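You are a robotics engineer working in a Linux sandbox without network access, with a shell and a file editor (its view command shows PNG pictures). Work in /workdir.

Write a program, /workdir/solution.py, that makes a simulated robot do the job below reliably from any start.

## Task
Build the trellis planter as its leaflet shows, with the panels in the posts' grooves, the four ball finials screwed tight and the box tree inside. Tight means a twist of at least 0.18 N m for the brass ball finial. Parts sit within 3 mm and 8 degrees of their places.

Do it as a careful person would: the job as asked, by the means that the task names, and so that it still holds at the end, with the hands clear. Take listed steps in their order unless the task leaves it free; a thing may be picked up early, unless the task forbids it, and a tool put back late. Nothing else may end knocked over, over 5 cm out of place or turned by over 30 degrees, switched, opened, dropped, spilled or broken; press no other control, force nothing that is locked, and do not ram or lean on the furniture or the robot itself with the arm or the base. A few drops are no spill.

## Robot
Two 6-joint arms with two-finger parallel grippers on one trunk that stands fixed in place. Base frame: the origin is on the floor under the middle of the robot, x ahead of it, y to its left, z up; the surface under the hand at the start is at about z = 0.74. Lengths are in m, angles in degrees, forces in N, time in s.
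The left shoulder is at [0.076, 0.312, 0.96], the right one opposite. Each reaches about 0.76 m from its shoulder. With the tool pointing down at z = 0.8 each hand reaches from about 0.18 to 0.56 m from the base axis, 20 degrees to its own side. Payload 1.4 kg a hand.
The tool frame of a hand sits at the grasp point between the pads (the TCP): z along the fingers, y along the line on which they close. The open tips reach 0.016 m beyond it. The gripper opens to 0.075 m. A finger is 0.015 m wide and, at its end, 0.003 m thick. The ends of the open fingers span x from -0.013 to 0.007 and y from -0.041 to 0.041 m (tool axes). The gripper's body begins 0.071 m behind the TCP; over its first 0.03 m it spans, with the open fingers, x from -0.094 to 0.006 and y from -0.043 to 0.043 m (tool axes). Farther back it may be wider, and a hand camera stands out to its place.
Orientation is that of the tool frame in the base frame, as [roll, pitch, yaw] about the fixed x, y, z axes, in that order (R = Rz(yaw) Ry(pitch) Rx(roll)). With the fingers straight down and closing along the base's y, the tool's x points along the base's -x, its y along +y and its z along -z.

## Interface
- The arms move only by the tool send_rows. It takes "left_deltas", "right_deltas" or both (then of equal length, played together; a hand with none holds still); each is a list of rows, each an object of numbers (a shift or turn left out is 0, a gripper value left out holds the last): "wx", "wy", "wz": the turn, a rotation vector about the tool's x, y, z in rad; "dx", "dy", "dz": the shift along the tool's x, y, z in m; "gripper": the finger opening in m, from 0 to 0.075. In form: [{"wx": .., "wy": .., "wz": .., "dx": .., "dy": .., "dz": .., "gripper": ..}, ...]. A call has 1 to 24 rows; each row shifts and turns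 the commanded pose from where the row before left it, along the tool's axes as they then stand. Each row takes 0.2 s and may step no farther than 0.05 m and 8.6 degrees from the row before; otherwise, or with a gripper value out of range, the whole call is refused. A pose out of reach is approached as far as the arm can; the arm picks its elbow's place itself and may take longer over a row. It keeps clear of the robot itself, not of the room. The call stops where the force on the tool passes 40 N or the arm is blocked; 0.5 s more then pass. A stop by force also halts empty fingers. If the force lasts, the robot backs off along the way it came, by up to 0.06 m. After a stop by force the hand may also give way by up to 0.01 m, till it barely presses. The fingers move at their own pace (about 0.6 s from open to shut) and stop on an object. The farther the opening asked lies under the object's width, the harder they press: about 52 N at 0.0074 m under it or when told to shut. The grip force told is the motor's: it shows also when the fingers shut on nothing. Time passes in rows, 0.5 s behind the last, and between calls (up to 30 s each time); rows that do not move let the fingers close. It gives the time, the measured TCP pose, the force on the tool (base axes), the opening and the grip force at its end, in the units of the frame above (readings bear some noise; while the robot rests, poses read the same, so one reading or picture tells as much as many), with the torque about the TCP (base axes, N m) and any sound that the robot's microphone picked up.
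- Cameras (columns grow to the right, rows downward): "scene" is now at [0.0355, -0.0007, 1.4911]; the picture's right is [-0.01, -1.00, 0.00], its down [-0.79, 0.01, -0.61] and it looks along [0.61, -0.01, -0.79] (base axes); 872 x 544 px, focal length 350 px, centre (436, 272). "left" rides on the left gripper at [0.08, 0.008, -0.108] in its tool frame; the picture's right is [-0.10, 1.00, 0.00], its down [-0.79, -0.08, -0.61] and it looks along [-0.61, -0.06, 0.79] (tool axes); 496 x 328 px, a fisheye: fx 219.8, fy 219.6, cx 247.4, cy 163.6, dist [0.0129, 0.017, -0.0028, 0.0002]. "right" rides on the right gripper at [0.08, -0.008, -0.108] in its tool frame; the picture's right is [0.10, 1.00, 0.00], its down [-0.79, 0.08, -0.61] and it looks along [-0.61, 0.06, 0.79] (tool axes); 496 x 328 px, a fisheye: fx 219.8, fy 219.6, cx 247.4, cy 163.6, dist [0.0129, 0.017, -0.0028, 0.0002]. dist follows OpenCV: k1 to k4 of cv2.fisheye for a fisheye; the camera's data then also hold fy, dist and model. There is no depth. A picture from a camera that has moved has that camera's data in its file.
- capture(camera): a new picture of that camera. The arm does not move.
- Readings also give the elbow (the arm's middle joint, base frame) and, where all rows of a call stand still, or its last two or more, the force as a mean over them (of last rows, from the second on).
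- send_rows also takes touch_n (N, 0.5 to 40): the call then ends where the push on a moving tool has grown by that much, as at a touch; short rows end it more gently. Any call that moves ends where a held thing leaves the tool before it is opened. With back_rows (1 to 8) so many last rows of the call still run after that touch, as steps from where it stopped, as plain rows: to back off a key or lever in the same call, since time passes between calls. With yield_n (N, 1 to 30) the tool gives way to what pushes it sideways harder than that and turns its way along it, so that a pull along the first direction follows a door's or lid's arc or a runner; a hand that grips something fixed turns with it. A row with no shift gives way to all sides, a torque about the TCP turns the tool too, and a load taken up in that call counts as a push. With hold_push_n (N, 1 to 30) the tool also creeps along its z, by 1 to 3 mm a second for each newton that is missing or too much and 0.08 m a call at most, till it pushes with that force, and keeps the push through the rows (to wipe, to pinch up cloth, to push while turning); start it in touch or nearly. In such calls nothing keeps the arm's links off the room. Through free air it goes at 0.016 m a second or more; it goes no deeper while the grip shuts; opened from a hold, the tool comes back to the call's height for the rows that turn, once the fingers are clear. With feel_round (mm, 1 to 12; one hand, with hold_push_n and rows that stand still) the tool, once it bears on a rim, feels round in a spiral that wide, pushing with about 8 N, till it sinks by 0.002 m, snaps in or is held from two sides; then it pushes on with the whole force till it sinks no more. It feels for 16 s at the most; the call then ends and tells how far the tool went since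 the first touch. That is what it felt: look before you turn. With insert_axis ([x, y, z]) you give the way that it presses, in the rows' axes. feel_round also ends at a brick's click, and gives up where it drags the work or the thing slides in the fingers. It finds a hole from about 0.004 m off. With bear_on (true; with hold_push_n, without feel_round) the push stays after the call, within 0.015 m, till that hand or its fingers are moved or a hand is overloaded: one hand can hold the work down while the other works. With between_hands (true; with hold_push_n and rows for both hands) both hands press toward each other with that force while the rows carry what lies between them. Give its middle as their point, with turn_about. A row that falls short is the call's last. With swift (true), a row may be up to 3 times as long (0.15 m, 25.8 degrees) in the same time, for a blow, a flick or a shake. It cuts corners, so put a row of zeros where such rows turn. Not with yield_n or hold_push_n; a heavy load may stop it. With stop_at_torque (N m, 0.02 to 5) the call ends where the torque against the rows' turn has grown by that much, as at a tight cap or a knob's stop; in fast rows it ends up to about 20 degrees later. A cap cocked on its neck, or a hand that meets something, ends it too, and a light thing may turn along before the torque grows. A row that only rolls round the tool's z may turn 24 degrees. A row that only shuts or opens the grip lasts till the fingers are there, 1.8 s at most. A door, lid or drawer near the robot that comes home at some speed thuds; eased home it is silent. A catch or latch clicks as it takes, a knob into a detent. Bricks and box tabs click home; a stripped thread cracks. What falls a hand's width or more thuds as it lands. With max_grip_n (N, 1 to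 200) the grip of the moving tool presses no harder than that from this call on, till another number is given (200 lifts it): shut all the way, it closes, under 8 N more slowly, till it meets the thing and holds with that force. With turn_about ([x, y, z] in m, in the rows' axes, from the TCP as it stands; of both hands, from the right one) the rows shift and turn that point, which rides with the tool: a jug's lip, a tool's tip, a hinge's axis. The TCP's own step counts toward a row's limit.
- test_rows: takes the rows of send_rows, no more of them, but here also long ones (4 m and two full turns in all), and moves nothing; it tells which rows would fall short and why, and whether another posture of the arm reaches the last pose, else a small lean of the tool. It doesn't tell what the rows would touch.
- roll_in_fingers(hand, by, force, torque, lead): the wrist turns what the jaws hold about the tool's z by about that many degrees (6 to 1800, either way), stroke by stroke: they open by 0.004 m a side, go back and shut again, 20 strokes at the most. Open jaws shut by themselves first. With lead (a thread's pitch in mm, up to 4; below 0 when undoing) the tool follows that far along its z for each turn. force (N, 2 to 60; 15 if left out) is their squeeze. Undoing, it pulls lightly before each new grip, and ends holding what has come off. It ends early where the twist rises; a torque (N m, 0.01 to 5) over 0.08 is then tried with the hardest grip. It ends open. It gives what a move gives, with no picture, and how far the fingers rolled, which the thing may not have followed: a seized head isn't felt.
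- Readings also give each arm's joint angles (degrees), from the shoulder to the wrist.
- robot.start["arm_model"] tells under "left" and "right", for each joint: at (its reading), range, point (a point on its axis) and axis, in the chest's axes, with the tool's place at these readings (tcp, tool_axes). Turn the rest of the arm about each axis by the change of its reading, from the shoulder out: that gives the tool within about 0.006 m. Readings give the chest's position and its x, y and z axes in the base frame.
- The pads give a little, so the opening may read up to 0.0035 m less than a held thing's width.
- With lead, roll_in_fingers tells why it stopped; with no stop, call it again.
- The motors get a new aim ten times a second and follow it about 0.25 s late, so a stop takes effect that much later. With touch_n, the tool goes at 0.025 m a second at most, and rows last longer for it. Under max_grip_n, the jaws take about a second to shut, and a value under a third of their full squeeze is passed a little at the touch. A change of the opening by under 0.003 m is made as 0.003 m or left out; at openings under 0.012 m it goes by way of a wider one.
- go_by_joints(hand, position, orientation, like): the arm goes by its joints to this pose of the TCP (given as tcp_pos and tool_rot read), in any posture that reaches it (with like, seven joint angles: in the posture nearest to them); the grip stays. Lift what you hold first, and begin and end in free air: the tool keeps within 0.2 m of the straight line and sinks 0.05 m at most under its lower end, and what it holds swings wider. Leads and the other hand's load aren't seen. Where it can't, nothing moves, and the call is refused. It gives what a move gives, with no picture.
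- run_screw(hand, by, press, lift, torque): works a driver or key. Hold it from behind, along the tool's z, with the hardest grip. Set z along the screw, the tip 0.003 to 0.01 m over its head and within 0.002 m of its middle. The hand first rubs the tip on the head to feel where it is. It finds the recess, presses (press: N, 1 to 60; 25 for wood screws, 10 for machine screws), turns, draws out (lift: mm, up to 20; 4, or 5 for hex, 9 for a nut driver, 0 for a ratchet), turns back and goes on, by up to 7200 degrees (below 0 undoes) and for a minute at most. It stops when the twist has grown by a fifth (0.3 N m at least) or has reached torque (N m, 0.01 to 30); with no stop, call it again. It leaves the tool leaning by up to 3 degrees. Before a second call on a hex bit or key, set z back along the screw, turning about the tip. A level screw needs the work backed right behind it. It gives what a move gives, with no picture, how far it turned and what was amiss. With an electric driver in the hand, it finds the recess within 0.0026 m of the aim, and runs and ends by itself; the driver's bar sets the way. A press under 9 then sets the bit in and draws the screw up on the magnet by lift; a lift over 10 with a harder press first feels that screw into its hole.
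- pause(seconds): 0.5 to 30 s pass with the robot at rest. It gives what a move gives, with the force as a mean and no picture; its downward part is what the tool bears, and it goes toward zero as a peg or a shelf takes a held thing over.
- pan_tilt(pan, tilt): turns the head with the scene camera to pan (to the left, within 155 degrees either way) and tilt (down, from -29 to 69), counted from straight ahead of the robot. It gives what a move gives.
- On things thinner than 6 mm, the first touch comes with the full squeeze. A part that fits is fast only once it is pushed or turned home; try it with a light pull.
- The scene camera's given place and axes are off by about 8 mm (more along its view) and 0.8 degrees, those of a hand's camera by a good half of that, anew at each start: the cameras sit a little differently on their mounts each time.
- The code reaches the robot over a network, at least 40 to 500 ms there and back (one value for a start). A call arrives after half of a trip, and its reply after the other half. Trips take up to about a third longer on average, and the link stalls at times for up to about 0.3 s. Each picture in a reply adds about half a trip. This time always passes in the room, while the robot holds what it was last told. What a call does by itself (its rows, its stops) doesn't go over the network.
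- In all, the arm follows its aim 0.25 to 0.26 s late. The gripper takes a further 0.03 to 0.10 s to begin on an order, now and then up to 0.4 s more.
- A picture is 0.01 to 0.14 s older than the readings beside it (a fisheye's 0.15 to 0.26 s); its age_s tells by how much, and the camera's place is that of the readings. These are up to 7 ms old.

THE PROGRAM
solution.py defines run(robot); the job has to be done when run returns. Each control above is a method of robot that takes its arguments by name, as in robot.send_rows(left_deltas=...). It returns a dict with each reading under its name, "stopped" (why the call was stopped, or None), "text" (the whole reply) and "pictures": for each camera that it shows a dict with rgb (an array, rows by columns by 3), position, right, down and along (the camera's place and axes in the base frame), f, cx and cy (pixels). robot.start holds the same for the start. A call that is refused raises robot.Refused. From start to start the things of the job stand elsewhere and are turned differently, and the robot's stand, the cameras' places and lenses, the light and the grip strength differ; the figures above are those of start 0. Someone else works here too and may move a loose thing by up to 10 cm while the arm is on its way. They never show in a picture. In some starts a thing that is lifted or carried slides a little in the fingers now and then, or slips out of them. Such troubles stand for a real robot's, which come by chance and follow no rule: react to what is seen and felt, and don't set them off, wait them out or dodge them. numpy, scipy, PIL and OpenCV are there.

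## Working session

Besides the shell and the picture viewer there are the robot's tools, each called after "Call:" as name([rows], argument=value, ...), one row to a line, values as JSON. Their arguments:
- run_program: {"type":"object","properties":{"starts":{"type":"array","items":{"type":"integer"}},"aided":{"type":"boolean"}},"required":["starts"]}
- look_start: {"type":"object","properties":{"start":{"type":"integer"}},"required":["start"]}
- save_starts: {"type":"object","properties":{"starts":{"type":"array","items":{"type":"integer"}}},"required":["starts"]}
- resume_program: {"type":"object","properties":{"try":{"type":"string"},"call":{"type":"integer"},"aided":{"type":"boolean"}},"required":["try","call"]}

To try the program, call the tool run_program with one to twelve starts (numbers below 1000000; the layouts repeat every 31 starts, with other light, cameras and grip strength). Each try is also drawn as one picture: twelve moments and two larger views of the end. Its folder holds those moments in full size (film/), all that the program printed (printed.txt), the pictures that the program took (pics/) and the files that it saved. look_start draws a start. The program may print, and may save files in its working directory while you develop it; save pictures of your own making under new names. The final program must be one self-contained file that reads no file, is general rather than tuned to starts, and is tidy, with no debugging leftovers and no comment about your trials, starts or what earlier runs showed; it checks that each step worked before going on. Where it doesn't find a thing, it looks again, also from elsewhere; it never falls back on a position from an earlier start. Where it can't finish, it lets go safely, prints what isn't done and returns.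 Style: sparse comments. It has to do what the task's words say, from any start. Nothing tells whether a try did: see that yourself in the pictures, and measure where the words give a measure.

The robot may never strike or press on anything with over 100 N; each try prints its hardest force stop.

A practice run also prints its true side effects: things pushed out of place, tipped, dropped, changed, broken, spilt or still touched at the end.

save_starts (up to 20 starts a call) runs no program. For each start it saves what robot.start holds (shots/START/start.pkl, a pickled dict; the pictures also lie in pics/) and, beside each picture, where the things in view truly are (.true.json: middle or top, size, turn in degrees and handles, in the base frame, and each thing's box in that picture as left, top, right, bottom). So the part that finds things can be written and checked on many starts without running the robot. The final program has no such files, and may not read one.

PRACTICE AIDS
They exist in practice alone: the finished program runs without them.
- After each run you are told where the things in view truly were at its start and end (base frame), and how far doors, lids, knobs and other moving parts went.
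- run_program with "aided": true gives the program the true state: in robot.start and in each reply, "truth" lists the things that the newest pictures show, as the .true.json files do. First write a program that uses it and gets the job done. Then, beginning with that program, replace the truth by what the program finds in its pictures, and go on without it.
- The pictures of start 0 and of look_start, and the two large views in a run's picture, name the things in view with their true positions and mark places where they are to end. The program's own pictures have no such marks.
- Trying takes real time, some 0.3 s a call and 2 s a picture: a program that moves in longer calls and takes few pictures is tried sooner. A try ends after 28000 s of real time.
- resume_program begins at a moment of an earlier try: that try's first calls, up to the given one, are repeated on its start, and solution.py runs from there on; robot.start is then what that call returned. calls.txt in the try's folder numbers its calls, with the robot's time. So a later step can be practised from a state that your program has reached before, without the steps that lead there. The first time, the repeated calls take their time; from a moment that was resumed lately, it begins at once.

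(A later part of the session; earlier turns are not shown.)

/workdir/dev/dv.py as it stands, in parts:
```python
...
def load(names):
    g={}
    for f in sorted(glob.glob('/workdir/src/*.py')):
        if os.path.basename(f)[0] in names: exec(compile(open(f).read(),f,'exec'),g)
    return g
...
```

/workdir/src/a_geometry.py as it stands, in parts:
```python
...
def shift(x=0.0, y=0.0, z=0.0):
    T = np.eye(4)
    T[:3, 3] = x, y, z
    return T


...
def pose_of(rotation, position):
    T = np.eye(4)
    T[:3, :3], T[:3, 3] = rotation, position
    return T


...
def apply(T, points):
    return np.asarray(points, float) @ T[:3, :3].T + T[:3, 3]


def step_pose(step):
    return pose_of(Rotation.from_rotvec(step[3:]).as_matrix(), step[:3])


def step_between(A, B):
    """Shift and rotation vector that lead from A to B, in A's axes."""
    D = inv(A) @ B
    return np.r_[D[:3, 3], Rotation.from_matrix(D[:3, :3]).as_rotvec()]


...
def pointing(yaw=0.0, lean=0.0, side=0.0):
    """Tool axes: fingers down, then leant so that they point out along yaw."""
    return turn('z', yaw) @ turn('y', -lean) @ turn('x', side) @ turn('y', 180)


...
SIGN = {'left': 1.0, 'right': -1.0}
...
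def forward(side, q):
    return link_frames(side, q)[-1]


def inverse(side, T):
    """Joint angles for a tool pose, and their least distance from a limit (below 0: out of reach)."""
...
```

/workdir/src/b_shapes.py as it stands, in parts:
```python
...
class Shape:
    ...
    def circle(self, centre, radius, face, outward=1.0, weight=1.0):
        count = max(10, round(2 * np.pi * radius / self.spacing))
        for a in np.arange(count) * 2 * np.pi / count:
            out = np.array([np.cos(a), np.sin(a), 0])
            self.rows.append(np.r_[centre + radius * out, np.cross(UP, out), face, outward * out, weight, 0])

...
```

Call:
run_program(starts=[0,7], aided=true)

```text
start 0: the program ran to its end; ended at 147 s after 116 calls; force stops 0; side effects: none; picture: runs/009_start0/film.png
truly, at the start (base frame, m): slate base middle [0.524, 0.031, 0.807], turned -89.0 degrees; grooved corner post middle [0.454, 0.304, 0.791], turned -100.0 degrees; trellis panel middle [0.477, 0.432, 0.792], turned -100.0 degrees; grooved corner post middle [0.511, 0.294, 0.791], turned -10.0 degrees; trellis panel middle [0.534, 0.422, 0.792], turned -100.0 degrees; grooved corner post middle [0.568, 0.284, 0.791], turned 80.0 degrees; trellis panel middle [0.591, 0.412, 0.792], turned -100.0 degrees; grooved corner post middle [0.625, 0.273, 0.791], turned 170.0 degrees; trellis panel middle [0.648, 0.401, 0.792], turned -100.0 degrees; square top rim middle [0.46, -0.157, 0.762], turned -99.0 degrees; potted box tree middle [0.645, -0.251, 0.838], turned -94.0 degrees; brass ball finial middle [0.429, -0.28, 0.756], turned -66.0 degrees; brass ball finial middle [0.335, -0.364, 0.756], turned -105.0 degrees; brass ball finial middle [0.52, -0.306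, 0.756], turned -75.0 degrees; brass ball finial middle [0.53, -0.382, 0.756], turned -115.0 degrees; glass drip pan middle [0.433, 0.555, 0.75], turned -90.0 degrees
truly, at the end (base frame, m): slate base middle [0.524, 0.031, 0.807], turned -89.0 degrees; grooved corner post middle [0.454, 0.304, 0.791], turned -100.0 degrees; trellis panel middle [0.477, 0.432, 0.792], turned -100.0 degrees; trellis panel middle [0.534, 0.422, 0.792], turned -100.0 degrees; grooved corner post middle [0.568, 0.284, 0.791], turned 80.0 degrees; trellis panel middle [0.591, 0.412, 0.792], turned -100.0 degrees; grooved corner post middle [0.625, 0.273, 0.791], turned 170.0 degrees; trellis panel middle [0.648, 0.401, 0.792], turned -100.0 degrees; square top rim middle [0.46, -0.157, 0.762], turned -99.0 degrees; potted box tree middle [0.645, -0.251, 0.838], turned -94.0 degrees; brass ball finial middle [0.429, -0.28, 0.756], turned -66.0 degrees; brass ball finial middle [0.335, -0.364, 0.756], turned -105.0 degrees; brass ball finial middle [0.52, -0.306, 0.756], turned -75.0 degrees; brass ball finial middle [0.53, -0.382, 0.756], turned -115.0 degrees; rim rest middle [0.46, -0.157, 0.748], turned -99.0 degrees; panel rack middle [0.553, 0.363, 0.753], turned -100.0 degrees

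start 7: the program ran to its end; ended at 189 s after 116 calls; force stops 0; side effects: none; picture: runs/009_start7/film.png
truly, at the start (base frame, m): slate base middle [0.538, 0.015, 0.807], turned -88.0 degrees; grooved corner post middle [0.395, 0.247, 0.791], turned -83.0 degrees; trellis panel middle [0.38, 0.376, 0.792], turned -83.0 degrees; grooved corner post middle [0.452, 0.254, 0.791], turned 7.0 degrees; trellis panel middle [0.438, 0.383, 0.792], turned -83.0 degrees; grooved corner post middle [0.51, 0.26, 0.791], turned 97.0 degrees; trellis panel middle [0.495, 0.389, 0.792], turned -83.0 degrees; grooved corner post middle [0.568, 0.267, 0.791], turned -173.0 degrees; trellis panel middle [0.553, 0.396, 0.792], turned -83.0 degrees; square top rim middle [0.409, -0.187, 0.762], turned -74.0 degrees; potted box tree middle [0.657, -0.21, 0.838], turned -103.0 degrees; brass ball finial middle [0.392, -0.317, 0.756], turned -101.0 degrees; brass ball finial middle [0.301, -0.327, 0.756], turned -103.0 degrees; brass ball finial middle [0.535, -0.19, 0.756], turned -84.0 degrees; brass ball finial middle [0.605, -0.321, 0.756], turned -55.0 degrees; glass drip pan middle [0.433, 0.555, 0.75], turned -90.0 degrees
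truly, at the end (base frame, m): slate base middle [0.538, 0.015, 0.807], turned -88.0 degrees; grooved corner post middle [0.395, 0.247, 0.791], turned -83.0 degrees; trellis panel middle [0.38, 0.376, 0.792], turned -83.0 degrees; grooved corner post middle [0.452, 0.254, 0.791], turned 7.0 degrees; trellis panel middle [0.438, 0.383, 0.792], turned -83.0 degrees; grooved corner post middle [0.51, 0.26, 0.791], turned 97.0 degrees; trellis panel middle [0.495, 0.389, 0.792], turned -83.0 degrees; grooved corner post middle [0.568, 0.267, 0.791], turned -173.0 degrees; trellis panel middle [0.553, 0.396, 0.792], turned -83.0 degrees; square top rim middle [0.409, -0.187, 0.762], turned -74.0 degrees; potted box tree middle [0.657, -0.21, 0.838], turned -103.0 degrees; brass ball finial middle [0.392, -0.317, 0.756], turned -101.0 degrees; brass ball finial middle [0.301, -0.327, 0.756], turned -103.0 degrees; brass ball finial middle [0.535, -0.19, 0.756], turned -84.0 degrees; brass ball finial middle [0.605, -0.321, 0.756], turned -55.0 degrees; rim rest middle [0.409, -0.187, 0.748], turned -74.0 degrees
```

```bash
cd /workdir; python - <<'E'
import pickle,numpy as np
np.set_printoptions(suppress=True,linewidth=170,precision=2)
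try:
    import matplotlib;print('mpl')
except Exception as e: print(e)
import cv2
im=np.full((4*210,6*210,3),255,np.uint8)
for a,st in enumerate((0,7)):
    L=pickle.load(open(f'runs/009_start{st}/log.pkl','rb'))
    for b,h in enumerate(('left','right')):
        S=[l for l in L if l['tag'] in('stair','wait')]
        d=np.array([l['d'] for l in S]);q=np.array([l['q'][h] for l in S])
        for j in range(6):
            m=np.abs(d[:,j]).max()*1.05
            o=np.array([j*210+105,(a*2+b)*210+105])
            cv2.line(im,tuple(o-[100,0]),tuple(o+[100,0]),(200,200,200));cv2.line(im,tuple(o-[0,100]),tuple(o+[0,100]),(200,200,200));cv2.line(im,tuple(o+[-100,100]),tuple(o+[100,-100]),(200,200,200))
            P=np.int32(o+np.c_[d[:,j],-q[:,j]]/m*100)
            cv2.polylines(im,[P],False,(255,0,0));
            for p in P: cv2.circle(im,tuple(p),1,(0,0,255),-1)
            cv2.putText(im,'%d%s J%d %.1f'%(st,h[0],j+1,m),tuple(o+[-100,-85]),0,.45,(0,0,0))
        D=np.array([l['q'][h]-l['d'] for l in L if l['tag']=='dither'])
        print(st,h,'dither mean',D.mean(0),'sd',D.std(0))
cv2.imwrite('v/a.png',im)
L=pickle.load(open(f'runs/009_start0/log.pkl','rb'))
for l in L[14:30]: print(l['d'],l['q']['left'],l['f']['left'])
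print(L[5]['text'])
E
```

```text
No module named 'matplotlib'
0 left dither mean [ 0.07  0.2  -0.03  0.13  0.01  0.16] sd [0.07 0.16 0.19 0.24 0.05 0.07]
0 right dither mean [ 0.03  0.22  0.21 -0.03  0.1   0.09] sd [0.07 0.11 0.25 0.14 0.19 0.06]
7 left dither mean [ 0.07  0.17  0.06  0.16 -0.02  0.12] sd [0.06 0.09 0.27 0.14 0.06 0.05]
7 right dither mean [0.04 0.19 0.22 0.01 0.04 0.08] sd [0.06 0.16 0.22 0.17 0.08 0.13]
[ 0.65  1.56 -1.43 -1.17  0.78  0.78] [ 0.44  0.49 -0.47 -0.36  0.32  0.22] [-2.1   2.8  -0.7   0.01  0.04 -0.04]
[ 0.7   1.68 -1.54 -1.26  0.84  0.84] [ 0.44  0.61 -0.57 -0.28  0.3   0.23] [-2.2   3.8  -1.    0.03  0.06 -0.04]
[ 0.75  1.8  -1.65 -1.35  0.9   0.9 ] [ 0.44  0.93 -0.98 -0.28  0.32  0.22] [-1.1   4.   -1.5  -0.02  0.08  0.01]
[ 0.8   1.92 -1.76 -1.44  0.96  0.96] [ 0.45  0.9  -0.92 -0.85  0.25  0.31] [-0.9   1.4  -0.5   0.02  0.06 -0.03]
[ 0.85  2.04 -1.87 -1.53  1.02  1.02] [ 0.51  0.86 -0.85 -1.06  0.33  0.46] [-1.1   2.1   0.3   0.02 -0.01 -0.03]
[ 0.9   2.16 -1.98 -1.62  1.08  1.08] [ 0.53  0.89 -0.9  -1.05  0.33  0.48] [-2.6   2.6  -0.3   0.02  0.   -0.02]
[ 0.95  2.28 -2.09 -1.71  1.14  1.14] [ 0.55  1.28 -1.06 -0.95  0.38  0.61] [-1.7   2.3  -1.   -0.01  0.02 -0.05]
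[ 1.   2.4 -2.2 -1.8  1.2  1.2] [ 0.66  1.26 -1.04 -1.    0.64  0.82] [-1.8   2.2  -0.1   0.    0.03 -0.02]
[ 1.05  2.52 -2.31 -1.89  1.26  1.26] [ 0.76  1.46 -1.29 -0.95  0.66  0.91] [-2.2   2.5  -0.7  -0.01  0.02 -0.03]
[ 1.1   2.64 -2.42 -1.98  1.32  1.32] [ 0.77  1.76 -1.72 -0.93  0.58  0.92] [-1.6   2.7  -1.1  -0.02  0.03 -0.01]
[ 1.15  2.76 -2.53 -2.07  1.38  1.38] [ 0.91  1.74 -1.71 -0.97  0.81  0.95] [-2.1   1.9  -0.5   0.03  0.04 -0.01]
[ 1.2   2.88 -2.64 -2.16  1.44  1.44] [ 1.02  1.84 -1.58 -1.2   0.81  0.97] [-1.7   2.3  -0.9   0.02  0.06 -0.04]
[ 1.25  3.   -2.75 -2.25  1.5   1.5 ] [ 1.    1.86 -1.6  -1.51  0.8   1.02] [-2.3   2.6  -0.3   0.    0.05 -0.03]
[ 1.2   2.88 -2.64 -2.16  1.44  1.44] [ 1.    1.89 -1.65 -1.49  0.8   1.03] [-1.9   1.9   0.2   0.02  0.   -0.05]
[ 1.15  2.76 -2.53 -2.07  1.38  1.38] [ 1.    1.91 -1.71 -1.46  0.8   1.03] [-2.1   2.4   0.2   0.02  0.04 -0.03]
[ 1.1   2.64 -2.42 -1.98  1.32  1.32] [ 1.01  1.93 -1.75 -1.62  0.86  1.13] [-1.    1.2  -1.5   0.02  0.04 -0.04]
time: 9.0
left_tcp_pos: [0.3259, 0.0513, 0.9011]
left_tool_rot: [-179.8, 9.4, 149.4]
left_force: [-1.5, 1.3, -0.9]
left_moment: [0.0, 0.07, -0.01]
left_finger_gap: 0.075
left_finger_force: 0.0
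left_joint angles: [42.5, 22.8, 0.0, 94.3, 53.7, 91.7, 11.7]
left_elbow: [0.1497, 0.2179, 1.203]
right_tcp_pos: [0.4956, -0.2977, 0.9213]
right_tool_rot: [-180.0, 24.4, -179.3]
right_force: [-3.4, -0.2, -1.4]
right_moment: [-0.02, 0.04, 0.05]
right_finger_gap: 0.075
right_finger_force: 0.1
right_joint angles: [0.3, 24.1, 0.0, 89.5, 42.0, 89.9, -0.4]
right_elbow: [0.1881, -0.299, 1.2009]
left joints allow a turn about the tool's z of: [130.0, -110.0]
right joints allow a turn about the tool's z of: [120.0, -120.0]
chest position: [-0.0, -0.0001, 0.9601]
chest axes: [[1.0, 0.0, 0.0], [0.0, 1.0, 0.0], [0.0, 0.0, 1.0]]
head pan, tilt: [-0.5, 52.1]
```

View /workdir/v/a.png

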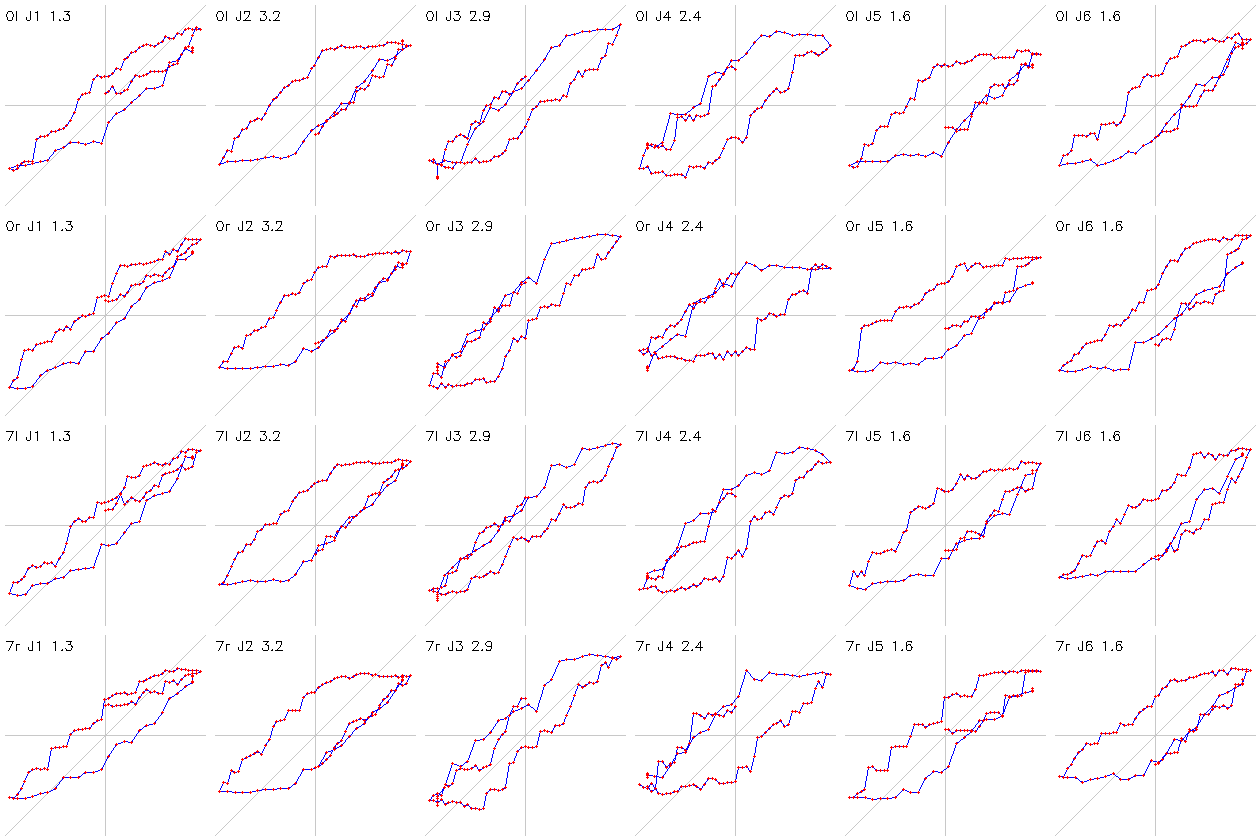

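```bash
cd /workdir; python - <<'E'
import sys;sys.path.insert(0,'dev')
from dv import *
globals().update(load('a'))
import re,ast
def parse(t):
    d={}
    for l in t.split('\n'):
        k,_,v=l.partition(': ')
        try: d[k]=np.array(ast.literal_eval(v))
        except: pass
    return d
L=pickle.load(open(f'runs/009_start0/log.pkl','rb'))
h='left'
for l in L[14:44]+L[-14:-10]:
    d=parse(l['text']);q=np.delete(d[h+'_joint angles'],2)
    T=pose_of(Rotation.from_euler('xyz',d[h+'_tool_rot'],degrees=True).as_matrix(),d[h+'_tcp_pos'])
    print(l['t'],'%.2f'%l['d'][1],q,(d[h+'_tcp_pos']-[.33,.05,.9])*1000,d[h+'_tool_rot'],inverse(h,T)[0]-q,(d[h+'_elbow']-[.15,.218,1.2])*1000)
E
```

```text
17.7 1.56 [42.8 23.7 93.4 52.8 92.4 12.3] [ 1.2 -3.9 -1. ] [179.8  10.4 149.8] [-0.04  0.01  0.02 -0.05  0.04  0.06] [ 3.1 -3.8  1.8]
18.7 1.68 [42.8 23.8 93.4 52.8 92.4 12.3] [ 1.2 -4.  -1.3] [179.8  10.3 149.8] [-0.04  0.03 -0.08  0.03  0.02  0.06] [ 3.1 -3.8  1.8]
19.6 1.80 [42.8 24.1 93.  52.8 92.4 12.4] [ 2.6 -5.2 -1.5] [179.8  10.4 149.8] [-0.04  0.05 -0.09  0.02  0.04 -0.04] [ 4.1 -5.   0.9]
20.6 1.92 [42.8 24.1 93.  52.3 92.4 12.5] [ 3.9 -6.9 -1.6] [180.   10.9 149.9] [-0.03  0.02 -0.02 -0.04 -0.02 -0.05] [ 4.1 -5.   0.9]
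21.5 2.04 [42.8 24.1 93.  52.1 92.4 12.6] [ 4.2 -7.5 -1.6] [-180.    11.1  150. ] [ 0.02 -0.02  0.04 -0.05  0.05 -0.01] [ 4.1 -5.   0.9]
22.4 2.16 [42.8 24.1 92.9 52.1 92.4 12.6] [ 4.2 -7.7 -1.6] [-180.    11.1  150. ] [ 0.05  0.01  0.1  -0.04  0.05  0.01] [ 4.1 -5.   0.9]
23.6 2.28 [42.9 24.5 92.9 52.1 92.5 12.7] [ 4.2 -7.8 -3.3] [179.9  10.8 150.1] [-0.03 -0.   -0.07  0.06  0.01  0.04] [ 5.2 -6.  -0.1]
24.5 2.40 [43.  24.5 92.8 52.1 92.7 13. ] [ 4.2 -8.  -3.3] [179.7  10.9 150.2] [-0.02 -0.02  0.06  0.01  0.06 -0.05] [ 5.2 -6.  -0.1]
25.4 2.52 [43.1 24.6 92.7 52.1 92.7 13. ] [ 4.4 -9.1 -3.5] [179.7  10.9 150.2] [-0.02  0.08 -0.09  0.06  0.08  0.05] [ 4.9 -6.9  0.1]
26.4 2.64 [43.1 24.9 92.3 52.1 92.7 13.1] [  5.6 -10.6  -3.5] [179.8  11.  150.2] [-0.01  0.08 -0.13  0.08  0.01 -0.05] [ 6.3 -8.1 -1.1]
27.3 2.76 [43.2 24.9 92.3 52.1 92.9 13.1] [  5.5 -10.9  -3.4] [179.6  11.1 150.1] [ 0.02  0.06 -0.12  0.04  0.03 -0.01] [ 6.3 -8.1 -1.1]
28.3 2.88 [43.3 25.1 92.2 52.  93.  13.1] [  5.1 -11.6  -4.6] [179.6  11.1 150. ] [ 0.04 -0.04  0.11 -0.09 -0.06  0.  ] [ 5.9 -9.  -1. ]
29.3 3.00 [43.3 25.1 92.2 51.7 92.9 13.2] [  6.2 -12.5  -4.6] [179.7  11.4 150.1] [ 0.01 -0.02  0.09 -0.1   0.02 -0.04] [ 5.9 -9.  -1. ]
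30.2 2.88 [43.3 25.1 92.2 51.6 92.9 13.2] [  6.3 -12.6  -4.6] [179.7  11.4 150.1] [ 0.01  0.01  0.05  0.01  0.02 -0.04] [ 5.9 -9.  -1. ]
31.1 2.76 [43.3 25.1 92.2 51.6 92.9 13.2] [  6.4 -12.7  -4.5] [179.7  11.4 150.1] [ 0.01  0.04 -0.01  0.05  0.02 -0.04] [ 5.9 -9.  -1. ]
32.1 2.64 [43.3 25.1 92.2 51.5 92.9 13.2] [  7.1 -13.3  -4.4] [179.7  11.6 150.2] [ 0.03  0.05 -0.06 -0.01  0.09  0.06] [ 5.9 -9.  -1. ]
33.0 2.52 [43.3 25.1 92.2 51.5 92.9 13.2] [  7.3 -13.3  -4.3] [179.7  11.6 150.2] [ 0.01  0.08 -0.12  0.02  0.08  0.04] [ 5.9 -9.  -1. ]
33.9 2.40 [43.2 25.1 92.2 51.5 92.9 13.2] [  7.6 -13.   -4.3] [179.7  11.6 150.2] [ 0.04  0.08 -0.12  0.02  0.07 -0.02] [ 6.2 -8.  -0.9]
34.9 2.28 [43.3 25.1 92.2 51.5 92.9 13.2] [  7.6 -13.1  -4.3] [179.7  11.6 150.2] [-0.05  0.1  -0.14  0.03  0.07 -0.01] [ 6.2 -8.  -0.9]
35.8 2.16 [43.2 25.1 92.2 51.5 92.9 13.2] [  7.4 -12.7  -4.3] [179.8  11.6 150.2] [-0.01 -0.02  0.02 -0.05 -0.04 -0.07] [ 6.2 -8.  -0.9]
36.8 2.04 [43.2 25.1 92.2 51.5 92.9 13.2] [  7.4 -12.7  -4.3] [179.8  11.6 150.2] [-0.01 -0.02  0.02 -0.05 -0.04 -0.07] [ 6.2 -8.  -0.9]
37.7 1.92 [43.2 25.1 92.2 51.5 92.9 13.2] [  7.3 -12.8  -4.2] [179.8  11.6 150.2] [ 0.01 -0.02  0.01 -0.03 -0.03 -0.05] [ 6.2 -8.  -0.9]
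38.6 1.80 [43.1 25.1 92.2 51.5 92.9 13.2] [  7.5 -12.4  -4.2] [179.8  11.6 150.3] [ 0.05 -0.05  0.05 -0.04 -0.03 -0.02] [ 6.2 -8.  -0.9]
39.6 1.68 [43.1 25.1 92.2 51.5 92.9 13.1] [  7.6 -12.3  -4.2] [179.8  11.6 150.3] [ 0.02 -0.05  0.05 -0.04 -0.03  0.06] [ 6.2 -8.  -0.9]
40.5 1.56 [43.1 25.1 92.2 51.5 92.9 13.1] [  7.6 -11.9  -4.4] [179.8  11.6 150.3] [-0.02 -0.1   0.16 -0.11 -0.04  0.02] [ 6.2 -8.  -0.9]
41.4 1.44 [43.1 25.1 92.2 51.6 92.9 13.1] [  7.2 -11.5  -4.4] [179.7  11.4 150.3] [ 0.   -0.02  0.05  0.04  0.02  0.05] [ 6.2 -8.  -0.9]
42.4 1.32 [43.1 25.1 92.2 51.7 92.9 13.1] [  7.1 -11.5  -4.4] [179.7  11.4 150.3] [ 0.01 -0.04  0.07 -0.06  0.02  0.06] [ 6.2 -8.  -0.9]
43.3 1.20 [43.1 25.1 92.2 51.7 92.9 13.1] [  7.1 -11.4  -4.3] [179.7  11.4 150.3] [-0.   -0.06  0.08 -0.05  0.02  0.05] [ 6.2 -8.  -0.9]
44.2 1.08 [43.  25.  92.3 51.7 92.9 13.1] [  7.2 -11.2  -4.3] [179.7  11.4 150.3] [ 0.07  0.03 -0.   -0.06  0.01  0.02] [ 6.2 -8.  -0.9]
45.2 0.96 [43.  25.  92.4 51.7 92.9 13.1] [  7.  -10.7  -4.9] [179.7  11.3 150.3] [ 0.02  0.04  0.01 -0.09 -0.02 -0.02] [ 6.2 -8.  -0.9]
99.7 2.76 [43.  25.  92.2 52.2 92.8 13.1] [  5.9 -10.2  -3.5] [179.8  11.  150.3] [ 0.01 -0.03 -0.01 -0.03 -0.09 -0.02] [ 6.1 -7.9 -1. ]
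101.1 2.76 [43.1 25.2 91.8 52.2 92.8 13.1] [  7.1 -11.5  -3.6] [179.8  11.1 150.3] [-0.06  0.07 -0.02 -0.01 -0.06 -0.  ] [ 7.  -9.1 -1. ]
102.4 2.76 [43.1 25.2 91.8 52.2 92.8 13.1] [  7.2 -11.7  -3.5] [179.8  11.2 150.3] [-0.04  0.02  0.03 -0.11 -0.03  0.02] [ 7.  -9.1 -1. ]
103.7 2.76 [43.1 25.3 91.8 52.2 92.8 13.1] [  7.2 -11.8  -3.5] [179.8  11.2 150.2] [-0.03 -0.07  0.01 -0.11 -0.05 -0.07] [ 7.  -9.1 -1. ]
```

```bash
cd /workdir; cat > dev/stair.py <<'E'

import pickle
def run(robot):
    log=[]
    cmd={}
    def read(r,h): return pose_of(Rotation.from_euler('xyz',r[h+'_tool_rot'],degrees=True).as_matrix(),r[h+'_tcp_pos'])
    T0={'left':shift(.33,.05,.9)@pointing(-30,10),'right':shift(.5,-.3,.92)@pointing(0,25)}
    for h in SIGN:
        T=T0[h];robot.go_by_joints(hand=h,position=list(map(float,T[:3,3])),orientation=list(map(float,Rotation.from_matrix(T[:3,:3]).as_euler('xyz',degrees=True))));cmd[h]=T
    q0={h:inverse(h,T0[h])[0] for h in SIGN}
    def send(ds,tag,**k):
        rows={}
        for h in SIGN:
            rows[h+'_deltas']=[]
            for d in ds:
                T=forward(h,q0[h]+d);rows[h+'_deltas'].append(dict(zip(('dx','dy','dz','wx','wy','wz'),map(float,step_between(cmd[h],T)))));cmd[h]=T
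        r=robot.send_rows(**rows)
        log.append(dict(tag=tag,d=ds[-1],t=r['time'],q={h:inverse(h,read(r,h))[0]-q0[h] for h in SIGN},text=r['text'],**k))
    band=np.array([.25,1.0,.9,.7,.5,.5]);s=np.array([1,1,-1,-1,1,1])
    z=np.zeros(6)
    send([z,z,z],'a')
    rng=np.random.default_rng(0)
    for name,amp,n,hold in(('fast',2.,1,2),('mid',2.,4,2),('slow',2.,12,2),('short',.8,2,2),('pulse',2.,2,0)):
        for k in range(12):
            c=rng.uniform(-.5,.5,6)
            seq=[c-s*(amp+band)]*3+[c+s*(band-amp*(1-(i+1)/n)) for i in range(n)]+[c+s*band]*hold+[c,c]
            send(seq,name)
    for k in range(4): send([c]*10,'rest')
    pickle.dump(log,open('log.pkl','wb'))
E
cat src/a_geometry.py dev/stair.py > solution.py
```

```text
(no output)
```

Call:
run_program(starts=[0], aided=true)

```text
start 0: the program ran to its end; ended at 189 s after 67 calls; force stops 0; side effects: none; picture: runs/010_start0/film.png
truly, at the start (base frame, m): slate base middle [0.524, 0.031, 0.807], turned -89.0 degrees; grooved corner post middle [0.454, 0.304, 0.791], turned -100.0 degrees; trellis panel middle [0.477, 0.432, 0.792], turned -100.0 degrees; grooved corner post middle [0.511, 0.294, 0.791], turned -10.0 degrees; trellis panel middle [0.534, 0.422, 0.792], turned -100.0 degrees; grooved corner post middle [0.568, 0.284, 0.791], turned 80.0 degrees; trellis panel middle [0.591, 0.412, 0.792], turned -100.0 degrees; grooved corner post middle [0.625, 0.273, 0.791], turned 170.0 degrees; trellis panel middle [0.648, 0.401, 0.792], turned -100.0 degrees; square top rim middle [0.46, -0.157, 0.762], turned -99.0 degrees; potted box tree middle [0.645, -0.251, 0.838], turned -94.0 degrees; brass ball finial middle [0.429, -0.28, 0.756], turned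 -66.0 degrees; brass ball finial middle [0.335, -0.364, 0.756], turned -105.0 degrees; brass ball finial middle [0.52, -0.306, 0.756], turned -75.0 degrees; brass ball finial middle [0.53, -0.382, 0.756], turned -115.0 degrees; glass drip pan middle [0.433, 0.555, 0.75], turned -90.0 degrees
truly, at the end (base frame, m): slate base middle [0.524, 0.031, 0.807], turned -89.0 degrees; grooved corner post middle [0.454, 0.304, 0.791], turned -100.0 degrees; trellis panel middle [0.477, 0.432, 0.792], turned -100.0 degrees; grooved corner post middle [0.511, 0.294, 0.791], turned -10.0 degrees; trellis panel middle [0.534, 0.422, 0.792], turned -100.0 degrees; grooved corner post middle [0.568, 0.284, 0.791], turned 80.0 degrees; trellis panel middle [0.591, 0.412, 0.792], turned -100.0 degrees; grooved corner post middle [0.625, 0.273, 0.791], turned 170.0 degrees; trellis panel middle [0.648, 0.401, 0.792], turned -100.0 degrees; square top rim middle [0.46, -0.157, 0.762], turned -99.0 degrees; potted box tree middle [0.645, -0.251, 0.838], turned -94.0 degrees; brass ball finial middle [0.429, -0.28, 0.756], turned -66.0 degrees; brass ball finial middle [0.335, -0.364, 0.756], turned -105.0 degrees; brass ball finial middle [0.52, -0.306, 0.756], turned -75.0 degrees; brass ball finial middle [0.53, -0.382, 0.756], turned -115.0 degrees; rim rest middle [0.46, -0.157, 0.748], turned -99.0 degrees
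```

```bash
cd /workdir; python - <<'E'
import sys;sys.path.insert(0,'dev')
from dv import *
globals().update(load('a'))
L=pickle.load(open(sorted(glob.glob('runs/*_start0/log.pkl'))[-1],'rb'))
T0={'left':shift(.33,.05,.9)@pointing(-30,10),'right':shift(.5,-.3,.92)@pointing(0,25)}
for h in SIGN:
    q0=inverse(h,T0[h])[0]
    for tag in ('fast','mid','slow','short','pulse','rest'):
        S=[l for l in L if l['tag']==tag]
        D=np.array([l['q'][h]-l['d'] for l in S]);P=np.array([apply(forward(h,q0+l['q'][h]),[0,0,.075])-apply(forward(h,q0+l['d']),[0,0,.075]) for l in S])*1000
        print(h,tag,'mean',D.mean(0),'sd',D.std(0),'tip sd',P.std(0))
E
ls runs/005_start0/pics
```

```text
left fast mean [ 0.01 -0.12  0.37 -0.01 -0.25 -0.18] sd [0.11 0.1  0.33 0.25 0.11 0.15] tip sd [1.14 0.86 1.3 ]
left mid mean [-0.11 -0.14  0.26  0.14 -0.13 -0.24] sd [0.09 0.15 0.17 0.11 0.13 0.1 ] tip sd [0.44 0.48 0.43]
left slow mean [-0.14 -0.09 -0.36  0.62 -0.17 -0.09] sd [0.07 0.12 0.27 0.3  0.13 0.13] tip sd [0.55 0.42 1.22]
left short mean [-0.13 -0.07 -0.92  1.08 -0.11 -0.03] sd [0.09 0.14 0.22 0.17 0.12 0.12] tip sd [0.65 0.62 0.78]
left pulse mean [-0.19 -0.53 -0.46  1.4  -0.39 -0.3 ] sd [0.09 0.2  0.3  0.16 0.11 0.16] tip sd [0.78 0.8  0.63]
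left rest mean [-0.21 -0.66 -0.16  1.23 -0.34 -0.37] sd [0.01 0.04 0.07 0.04 0.01 0.01] tip sd [0.27 0.2  0.08]
right fast mean [ 0.04 -0.15  0.02  0.42 -0.38 -0.06] sd [0.15 0.19 0.36 0.22 0.15 0.15] tip sd [1.24 0.92 0.96]
right mid mean [-0.08 -0.21  0.36  0.21 -0.24  0.03] sd [0.07 0.13 0.16 0.16 0.06 0.08] tip sd [0.46 0.5  0.57]
right slow mean [-0.12 -0.42  0.28  0.36 -0.33 -0.17] sd [0.07 0.11 0.1  0.18 0.15 0.08] tip sd [0.75 0.4  0.94]
right short mean [-0.07 -0.57  0.1   0.69 -0.24 -0.1 ] sd [0.08 0.17 0.28 0.23 0.09 0.13] tip sd [1.03 0.61 0.71]
right pulse mean [-0.08 -0.98  0.56  0.96 -0.67 -0.43] sd [0.09 0.16 0.2  0.16 0.12 0.12] tip sd [0.57 0.64 0.68]
right rest mean [-0.1  -0.74  0.28  1.19 -0.35 -0.44] sd [0.01 0.03 0.04 0.06 0.   0.01] tip sd [0.2  0.08 0.08]
000_left.json
000_left.png
000_right.json
000_right.png
000_scene.json
000_scene.png
002_left.json
002_left.png
004_left.json
004_left.png
025_left.json
025_left.png
028_left.json
028_left.png
030_left.json
030_left.png
034_left.json
034_left.png
036_left.json
036_left.png
040_right.json
040_right.png
042_right.json
042_right.png
045_right.json
045_right.png
047_right.json
047_right.png
048_scene.json
048_scene.png
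```

```bash
cd /workdir; python - <<'E'
import sys;sys.path.insert(0,'dev')
from dv import *
globals().update(load('a'))
L=pickle.load(open(sorted(glob.glob('runs/*_start0/log.pkl'))[-1],'rb'))
T0={'left':shift(.33,.05,.9)@pointing(-30,10),'right':shift(.5,-.3,.92)@pointing(0,25)}
for l in L[::2]:
    o=[]
    for h in SIGN:
        q0=inverse(h,T0[h])[0]
        A,B=forward(h,q0+l['d']),forward(h,q0+l['q'][h])
        o+=[l['q'][h]-l['d'],(B[:3,3]-A[:3,3])*1000]
    print(l['tag'],l['t'],*o)
E
sed -n 20,23p runs/010_start0/calls.txt | cut -c1-700; ls runs/010_start0
```

```text
a 4.4 [ 0.04 -1.14  1.23  0.5  -0.63 -0.53] [-6.7  3.8  1.7] [ 0.21 -0.96  1.04  0.82  0.04 -0.36] [-7.8  1.2  0.5]
fast 9.1 [ 0.05 -0.24  0.22  0.14 -0.29 -0.11] [-1.83  0.22  0.56] [-0.19 -0.16  0.1   0.35 -0.59 -0.13] [-1.82  0.18  0.27]
fast 13.7 [-0.19  0.01  0.36 -0.08 -0.27 -0.35] [-0.74  1.58 -1.59] [-0.02 -0.2  -0.08  0.71 -0.54 -0.08] [-2.39  1.33  1.14]
fast 18.4 [ 0.11 -0.14  0.87 -0.21 -0.24 -0.1 ] [-3.5   1.44 -2.84] [ 0.15 -0.23  0.48  0.2  -0.24 -0.05] [-3.04  1.77 -1.15]
fast 23.1 [ 0.12 -0.2   0.97 -0.57 -0.18  0.01] [-2.72  0.69 -2.87] [ 0.43  0.09 -0.6   0.89 -0.11  0.36] [-0.83  3.89  1.64]
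fast 27.8 [ 0.1  -0.1   0.3   0.17 -0.41 -0.2 ] [-2.78  0.28 -0.66] [ 0.01  0.06 -0.16  0.61 -0.32  0.03] [-1.76  1.02 -0.21]
fast 32.4 [-0.17  0.04 -0.27  0.16 -0.4  -0.41] [ 0.67 -0.22  0.93] [ 0.    0.03 -0.13  0.29 -0.22  0.03] [-0.57  0.66  0.19]
mid 38.3 [-0.18 -0.05  0.07  0.24 -0.24 -0.3 ] [-0.52  1.45  0.05] [-0.   -0.13  0.31  0.11 -0.19  0.03] [-1.86  0.53 -0.8 ]
mid 44.2 [-0.16 -0.14  0.19  0.23  0.01 -0.37] [-0.48  2.24  0.09] [ 0.05 -0.12  0.32  0.26 -0.24  0.07] [-2.54  1.16 -1.1 ]
mid 50.1 [-0.07  0.03  0.21  0.11 -0.11 -0.09] [-1.06  1.25 -1.02] [-0.08 -0.18  0.45  0.1  -0.23  0.05] [-2.47  0.08 -1.22]
mid 55.9 [-0.28 -0.28  0.37  0.09 -0.42 -0.36] [-0.99  2.    0.13] [-0.08 -0.2   0.23  0.36 -0.22  0.05] [-2.48  0.04 -0.16]
mid 61.8 [-0.07 -0.18  0.25  0.16 -0.17 -0.16] [-1.27  1.32  0.02] [-0.08 -0.16  0.15  0.57 -0.24  0.05] [-2.97  0.11 -0.3 ]
mid 67.7 [-0.19 -0.01  0.13  0.2  -0.24 -0.35] [-0.62  1.61 -0.46] [-0.25 -0.44  0.47  0.16 -0.4  -0.18] [-2.64 -0.94  0.52]
slow 76.8 [-0.02  0.   -0.06  0.31 -0.03 -0.12] [-0.68  0.74  0.26] [-0.02 -0.25  0.27  0.19 -0.14 -0.12] [-1.9   0.16  0.19]
slow 85.8 [-0.09 -0.22 -0.09  0.59 -0.15 -0.33] [-1.1   1.5   1.75] [-0.21 -0.33  0.22  0.45 -0.34 -0.29] [-2.68 -0.86  0.77]
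slow 94.9 [-0.16  0.04 -0.4   0.63 -0.05 -0.08] [0.16 1.09 1.49] [-0.06 -0.37  0.27  0.36 -0.32 -0.23] [-2.55  0.25  0.86]
slow 104.0 [-0.09  0.02 -0.66  0.93 -0.08  0.01] [-0.13  0.54  2.72] [-0.15 -0.39  0.24  0.6  -0.4  -0.26] [-3.38 -0.21  0.92]
slow 113.1 [-0.24 -0.21 -0.56  0.92 -0.39 -0.06] [-0.27  0.86  3.69] [-0.14 -0.52  0.25  0.27 -0.43 -0.02] [-2.    0.14  2.14]
slow 122.2 [-0.21 -0.08 -0.74  0.9  -0.29 -0.13] [0.48 0.36 3.72] [-0.21 -0.65  0.11  0.67 -0.63 -0.2 ] [-2.87  0.07  3.45]
short 127.2 [-0.15 -0.09 -0.81  1.01 -0.1  -0.03] [0.47 0.48 4.06] [-0.04 -0.58  0.06  0.85 -0.19 -0.09] [-3.43  0.21  3.  ]
short 132.3 [-0.11 -0.16 -0.83  0.98 -0.14 -0.11] [0.49 0.06 4.58] [-0.02 -0.76  0.23  0.35 -0.13 -0.15] [-2.04  0.12  3.97]
short 137.4 [-0.2   0.02 -1.04  1.02 -0.32 -0.16] [ 1.12 -0.34  4.35] [-0.05 -0.23 -0.56  0.97 -0.12  0.08] [-1.15 -0.    3.64]
short 142.5 [ 0.    0.2  -1.32  1.3   0.07  0.21] [ 0.96 -0.81  4.44] [ 0.06 -0.54 -0.07  0.61 -0.28 -0.12] [-1.75  1.17  3.74]
short 147.6 [-0.19  0.12 -0.95  1.08 -0.14 -0.01] [0.73 0.44 3.31] [-0.05 -0.53  0.1   0.83 -0.34 -0.3 ] [-3.58  0.38  2.45]
short 152.7 [-0.1  -0.27 -0.68  1.18 -0.01  0.07] [-0.45  1.19  4.57] [-0.18 -0.74  0.36  0.64 -0.28 -0.24] [-3.88 -0.76  2.8 ]
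pulse 156.9 [-0.18 -0.81 -0.14  1.38 -0.4  -0.26] [-3.11  3.09  5.61] [-0.19 -1.25  0.73  0.99 -0.84 -0.66] [-6.79  0.47  4.16]
pulse 161.2 [-0.18 -0.75 -0.09  1.16 -0.36 -0.3 ] [-2.52  2.71  4.98] [-0.14 -1.14  0.74  0.86 -0.82 -0.45] [-6.34  0.98  3.51]
pulse 165.5 [-0.16 -0.4  -0.77  1.48 -0.37 -0.32] [-1.29  1.36  5.79] [-0.08 -1.23  0.75  0.76 -0.67 -0.4 ] [-5.97  1.05  4.08]
pulse 169.7 [-0.15 -0.24 -0.83  1.66 -0.49 -0.1 ] [-2.11  1.4   5.1 ] [-0.13 -0.95  0.59  0.82 -0.8  -0.47] [-5.68  0.91  2.83]
pulse 174.0 [-0.14 -0.39 -0.48  1.22 -0.32 -0.19] [-1.61  1.64  4.46] [-0.04 -0.92  0.76  0.73 -0.68 -0.37] [-6.1   1.34  1.81]
pulse 178.3 [-0.27 -0.76  0.03  1.2  -0.47 -0.53] [-2.9   3.57  4.56] [-0.18 -0.77  0.33  1.21 -0.48 -0.51] [-6.11 -0.28  2.52]
rest 183.8 [-0.2  -0.72 -0.08  1.19 -0.33 -0.36] [-2.6   3.07  4.76] [-0.11 -0.7   0.22  1.25 -0.35 -0.44] [-5.81 -0.08  2.62]
rest 189.2 [-0.21 -0.6  -0.27  1.26 -0.33 -0.38] [-2.1   2.77  4.86] [-0.09 -0.75  0.29  1.13 -0.35 -0.43] [-5.61  0.02  2.72]
20 47.1 s send_rows
21 50.1 s send_rows
22 53.0 s send_rows
23 55.9 s send_rows
calls.txt
film
film.png
log.pkl
pics
printed.txt
solution.py
```

```bash
cd /workdir; python - <<'E'
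import sys;sys.path.insert(0,'dev')
from dv import *
globals().update(load('a'))
from scipy.linalg import expm
T0={'left':shift(.33,.05,.9)@pointing(-30,10),'right':shift(.5,-.3,.92)@pointing(0,25)}
band=np.array([.25,1.0,.9,.7,.5,.5]);s=np.array([1,1,-1,-1,1,1])
def hat(v): return np.array([[0,-v[2],v[1]],[v[2],0,-v[0]],[-v[1],v[0],0]])
H={'rev':lambda v:step_pose(np.r_[0,0,0,v[3:]])@shift(*v[:3]),'screw':lambda v:expm(np.r_[np.c_[hat(v[3:]),v[:3]],np.zeros((1,4))]),'r4':lambda v:step_pose(np.round(v,4)),'r3':lambda v:step_pose(np.round(v,3))}
for h in SIGN:
  q0=inverse(h,T0[h])[0]
  for name_,f in H.items():
    rng=np.random.default_rng(0);cmd=T0[h];alt=T0[h];out=[]
    for name,amp,n,hold in(('fast',2.,1,2),('mid',2.,4,2),('slow',2.,12,2),('short',.8,2,2),('pulse',2.,2,0)):
        for k in range(12):
            c=rng.uniform(-.5,.5,6)
            seq=[c-s*(amp+band)]*3+[c+s*(band-amp*(1-(i+1)/n)) for i in range(n)]+[c+s*band]*hold+[c,c]
            for d in seq:
                T=forward(h,q0+d);v=step_between(cmd,T);cmd=T;alt=alt@f(v)
        out.append((alt[:3,3]-cmd[:3,3])*1000)
    print(h,name_,*out)
E
cat runs/010_start0/printed.txt | head; python - <<'E'
import pickle
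L=pickle.load(open('/workdir/runs/010_start0/log.pkl','rb'))
import collections
c=collections.Counter(l for x in L for l in x['text'].split('\n') if not l.startswith(('time','left','right','chest','head')));print(c)
E
```

```text
left rev [19.21  5.13 27.56] [32.71  8.77 44.91] [43.29 11.82 59.11] [50.67 14.54 69.21] [65.65 18.33 89.39]
left screw [ 9.65  2.56 13.74] [16.36  4.39 22.44] [21.61  5.92 29.57] [25.3   7.28 34.61] [32.78  9.18 44.71]
left r4 [-0.23  0.09  0.25] [-0.21  0.33 -0.33] [ 0.91 -0.75  4.58] [ 1.15 -0.83  4.5 ] [ 1.35 -0.64  4.77]
left r3 [-2.77  0.24 -2.84] [  3.02  -7.56 -24.35] [ -9.26  -4.39 -96.78] [  -7.87   -0.84 -101.38] [ -11.82   -3.44 -101.72]
right rev [  9.9  -17.64  26.92] [ 16.9  -29.79  43.9 ] [ 22.2  -39.46  57.68] [ 25.3  -46.58  67.33] [ 33.25 -59.97  87.13]
right screw [ 4.98 -8.83 13.43] [  8.45 -14.9   21.94] [ 11.06 -19.72  28.84] [ 12.62 -23.29  33.66] [ 16.58 -29.98  43.57]
right r4 [-0.03  0.12 -0.23] [-0.46 -0.12  0.27] [-1.88  0.45  2.41] [-1.92  0.63  2.63] [-1.99  0.82  2.52]
right r3 [ 3.58 -0.14 -4.95] [18.53  4.95  6.94] [ 11.    20.3  -44.59] [ 23.08  11.19 -48.  ] [ 24.34  15.96 -48.86]
Counter()
```

```bash
cd /workdir; python - <<'E'
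import sys;sys.path.insert(0,'dev')
from dv import *
globals().update(load('a'))
L=pickle.load(open('runs/010_start0/log.pkl','rb'))[1:]
T0={'left':shift(.33,.05,.9)@pointing(-30,10),'right':shift(.5,-.3,.92)@pointing(0,25)}
band=np.array([.25,1.0,.9,.7,.5,.5]);s=np.array([1,1,-1,-1,1,1])
for h in SIGN:
    q0=inverse(h,T0[h])[0]
    rng=np.random.default_rng(0);cmd=T0[h];alt=T0[h];i=0
    for name,amp,n,hold in(('fast',2.,1,2),('mid',2.,4,2),('slow',2.,12,2),('short',.8,2,2),('pulse',2.,2,0)):
        D=[];P=[]
        for k in range(12):
            c=rng.uniform(-.5,.5,6)
            seq=[c-s*(amp+band)]*3+[c+s*(band-amp*(1-(j+1)/n)) for j in range(n)]+[c+s*band]*hold+[c,c]
            qs=[]
            for d in seq:
                T=forward(h,q0+d);v=step_between(cmd,T);cmd=T;alt=alt@step_pose(np.round(v,4));qs.append(inverse(h,alt)[0])
            q=L[i]['q'][h]+q0;i+=1
            D.append((qs[-3]-q)*s);P.append((apply(forward(h,q),[0,0,.075])-apply(forward(h,qs[-3]),[0,0,.075]))*1000)
        print(h,name,'lag',np.mean(D,0),'sd',np.std(D,0),'tip sd',np.std(P,0))
E
python - <<'E'
import cv2,numpy as np
ims=[cv2.imread(f'/workdir/runs/005_start0/pics/{n}.png') for n in ('028_left','030_left','034_left','036_left','040_right','042_right','045_right','047_right')]
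cv2.imwrite('/workdir/v/b.png',np.vstack([np.hstack(ims[i:i+3]+[0*ims[0]]*(3-len(ims[i:i+3]))) for i in (0,3,6)]))
E
```

```text
left fast lag [0.24 1.07 1.24 0.68 0.76 0.68] sd [0.11 0.1  0.32 0.26 0.11 0.15] tip sd [1.15 0.87 1.33]
left mid lag [0.36 1.09 1.08 0.85 0.64 0.74] sd [0.09 0.15 0.16 0.1  0.13 0.1 ] tip sd [0.43 0.48 0.43]
left slow lag [0.37 1.07 1.04 0.79 0.68 0.61] sd [0.08 0.13 0.18 0.17 0.13 0.12] tip sd [0.57 0.45 0.31]
left short lag [0.37 1.06 1.04 0.76 0.63 0.56] sd [0.08 0.14 0.22 0.17 0.12 0.12] tip sd [0.63 0.63 0.77]
left pulse lag [0.4  1.55 1.54 1.08 0.92 0.81] sd [0.08 0.19 0.3  0.17 0.11 0.15] tip sd [0.76 0.77 0.67]
right fast lag [0.21 1.17 0.93 1.13 0.87 0.57] sd [0.15 0.2  0.39 0.23 0.15 0.15] tip sd [1.31 0.91 1.02]
right mid lag [0.31 1.15 1.15 0.95 0.7  0.48] sd [0.06 0.1  0.16 0.17 0.06 0.07] tip sd [0.41 0.43 0.43]
right slow lag [0.38 1.12 1.04 0.87 0.79 0.69] sd [0.08 0.1  0.12 0.15 0.16 0.08] tip sd [0.93 0.32 0.5 ]
right short lag [0.37 1.07 0.87 1.   0.73 0.67] sd [0.09 0.17 0.28 0.23 0.09 0.13] tip sd [1.08 0.64 0.7 ]
right pulse lag [0.42 1.49 1.34 1.25 1.18 1.04] sd [0.09 0.17 0.2  0.16 0.12 0.12] tip sd [0.58 0.65 0.67]
```

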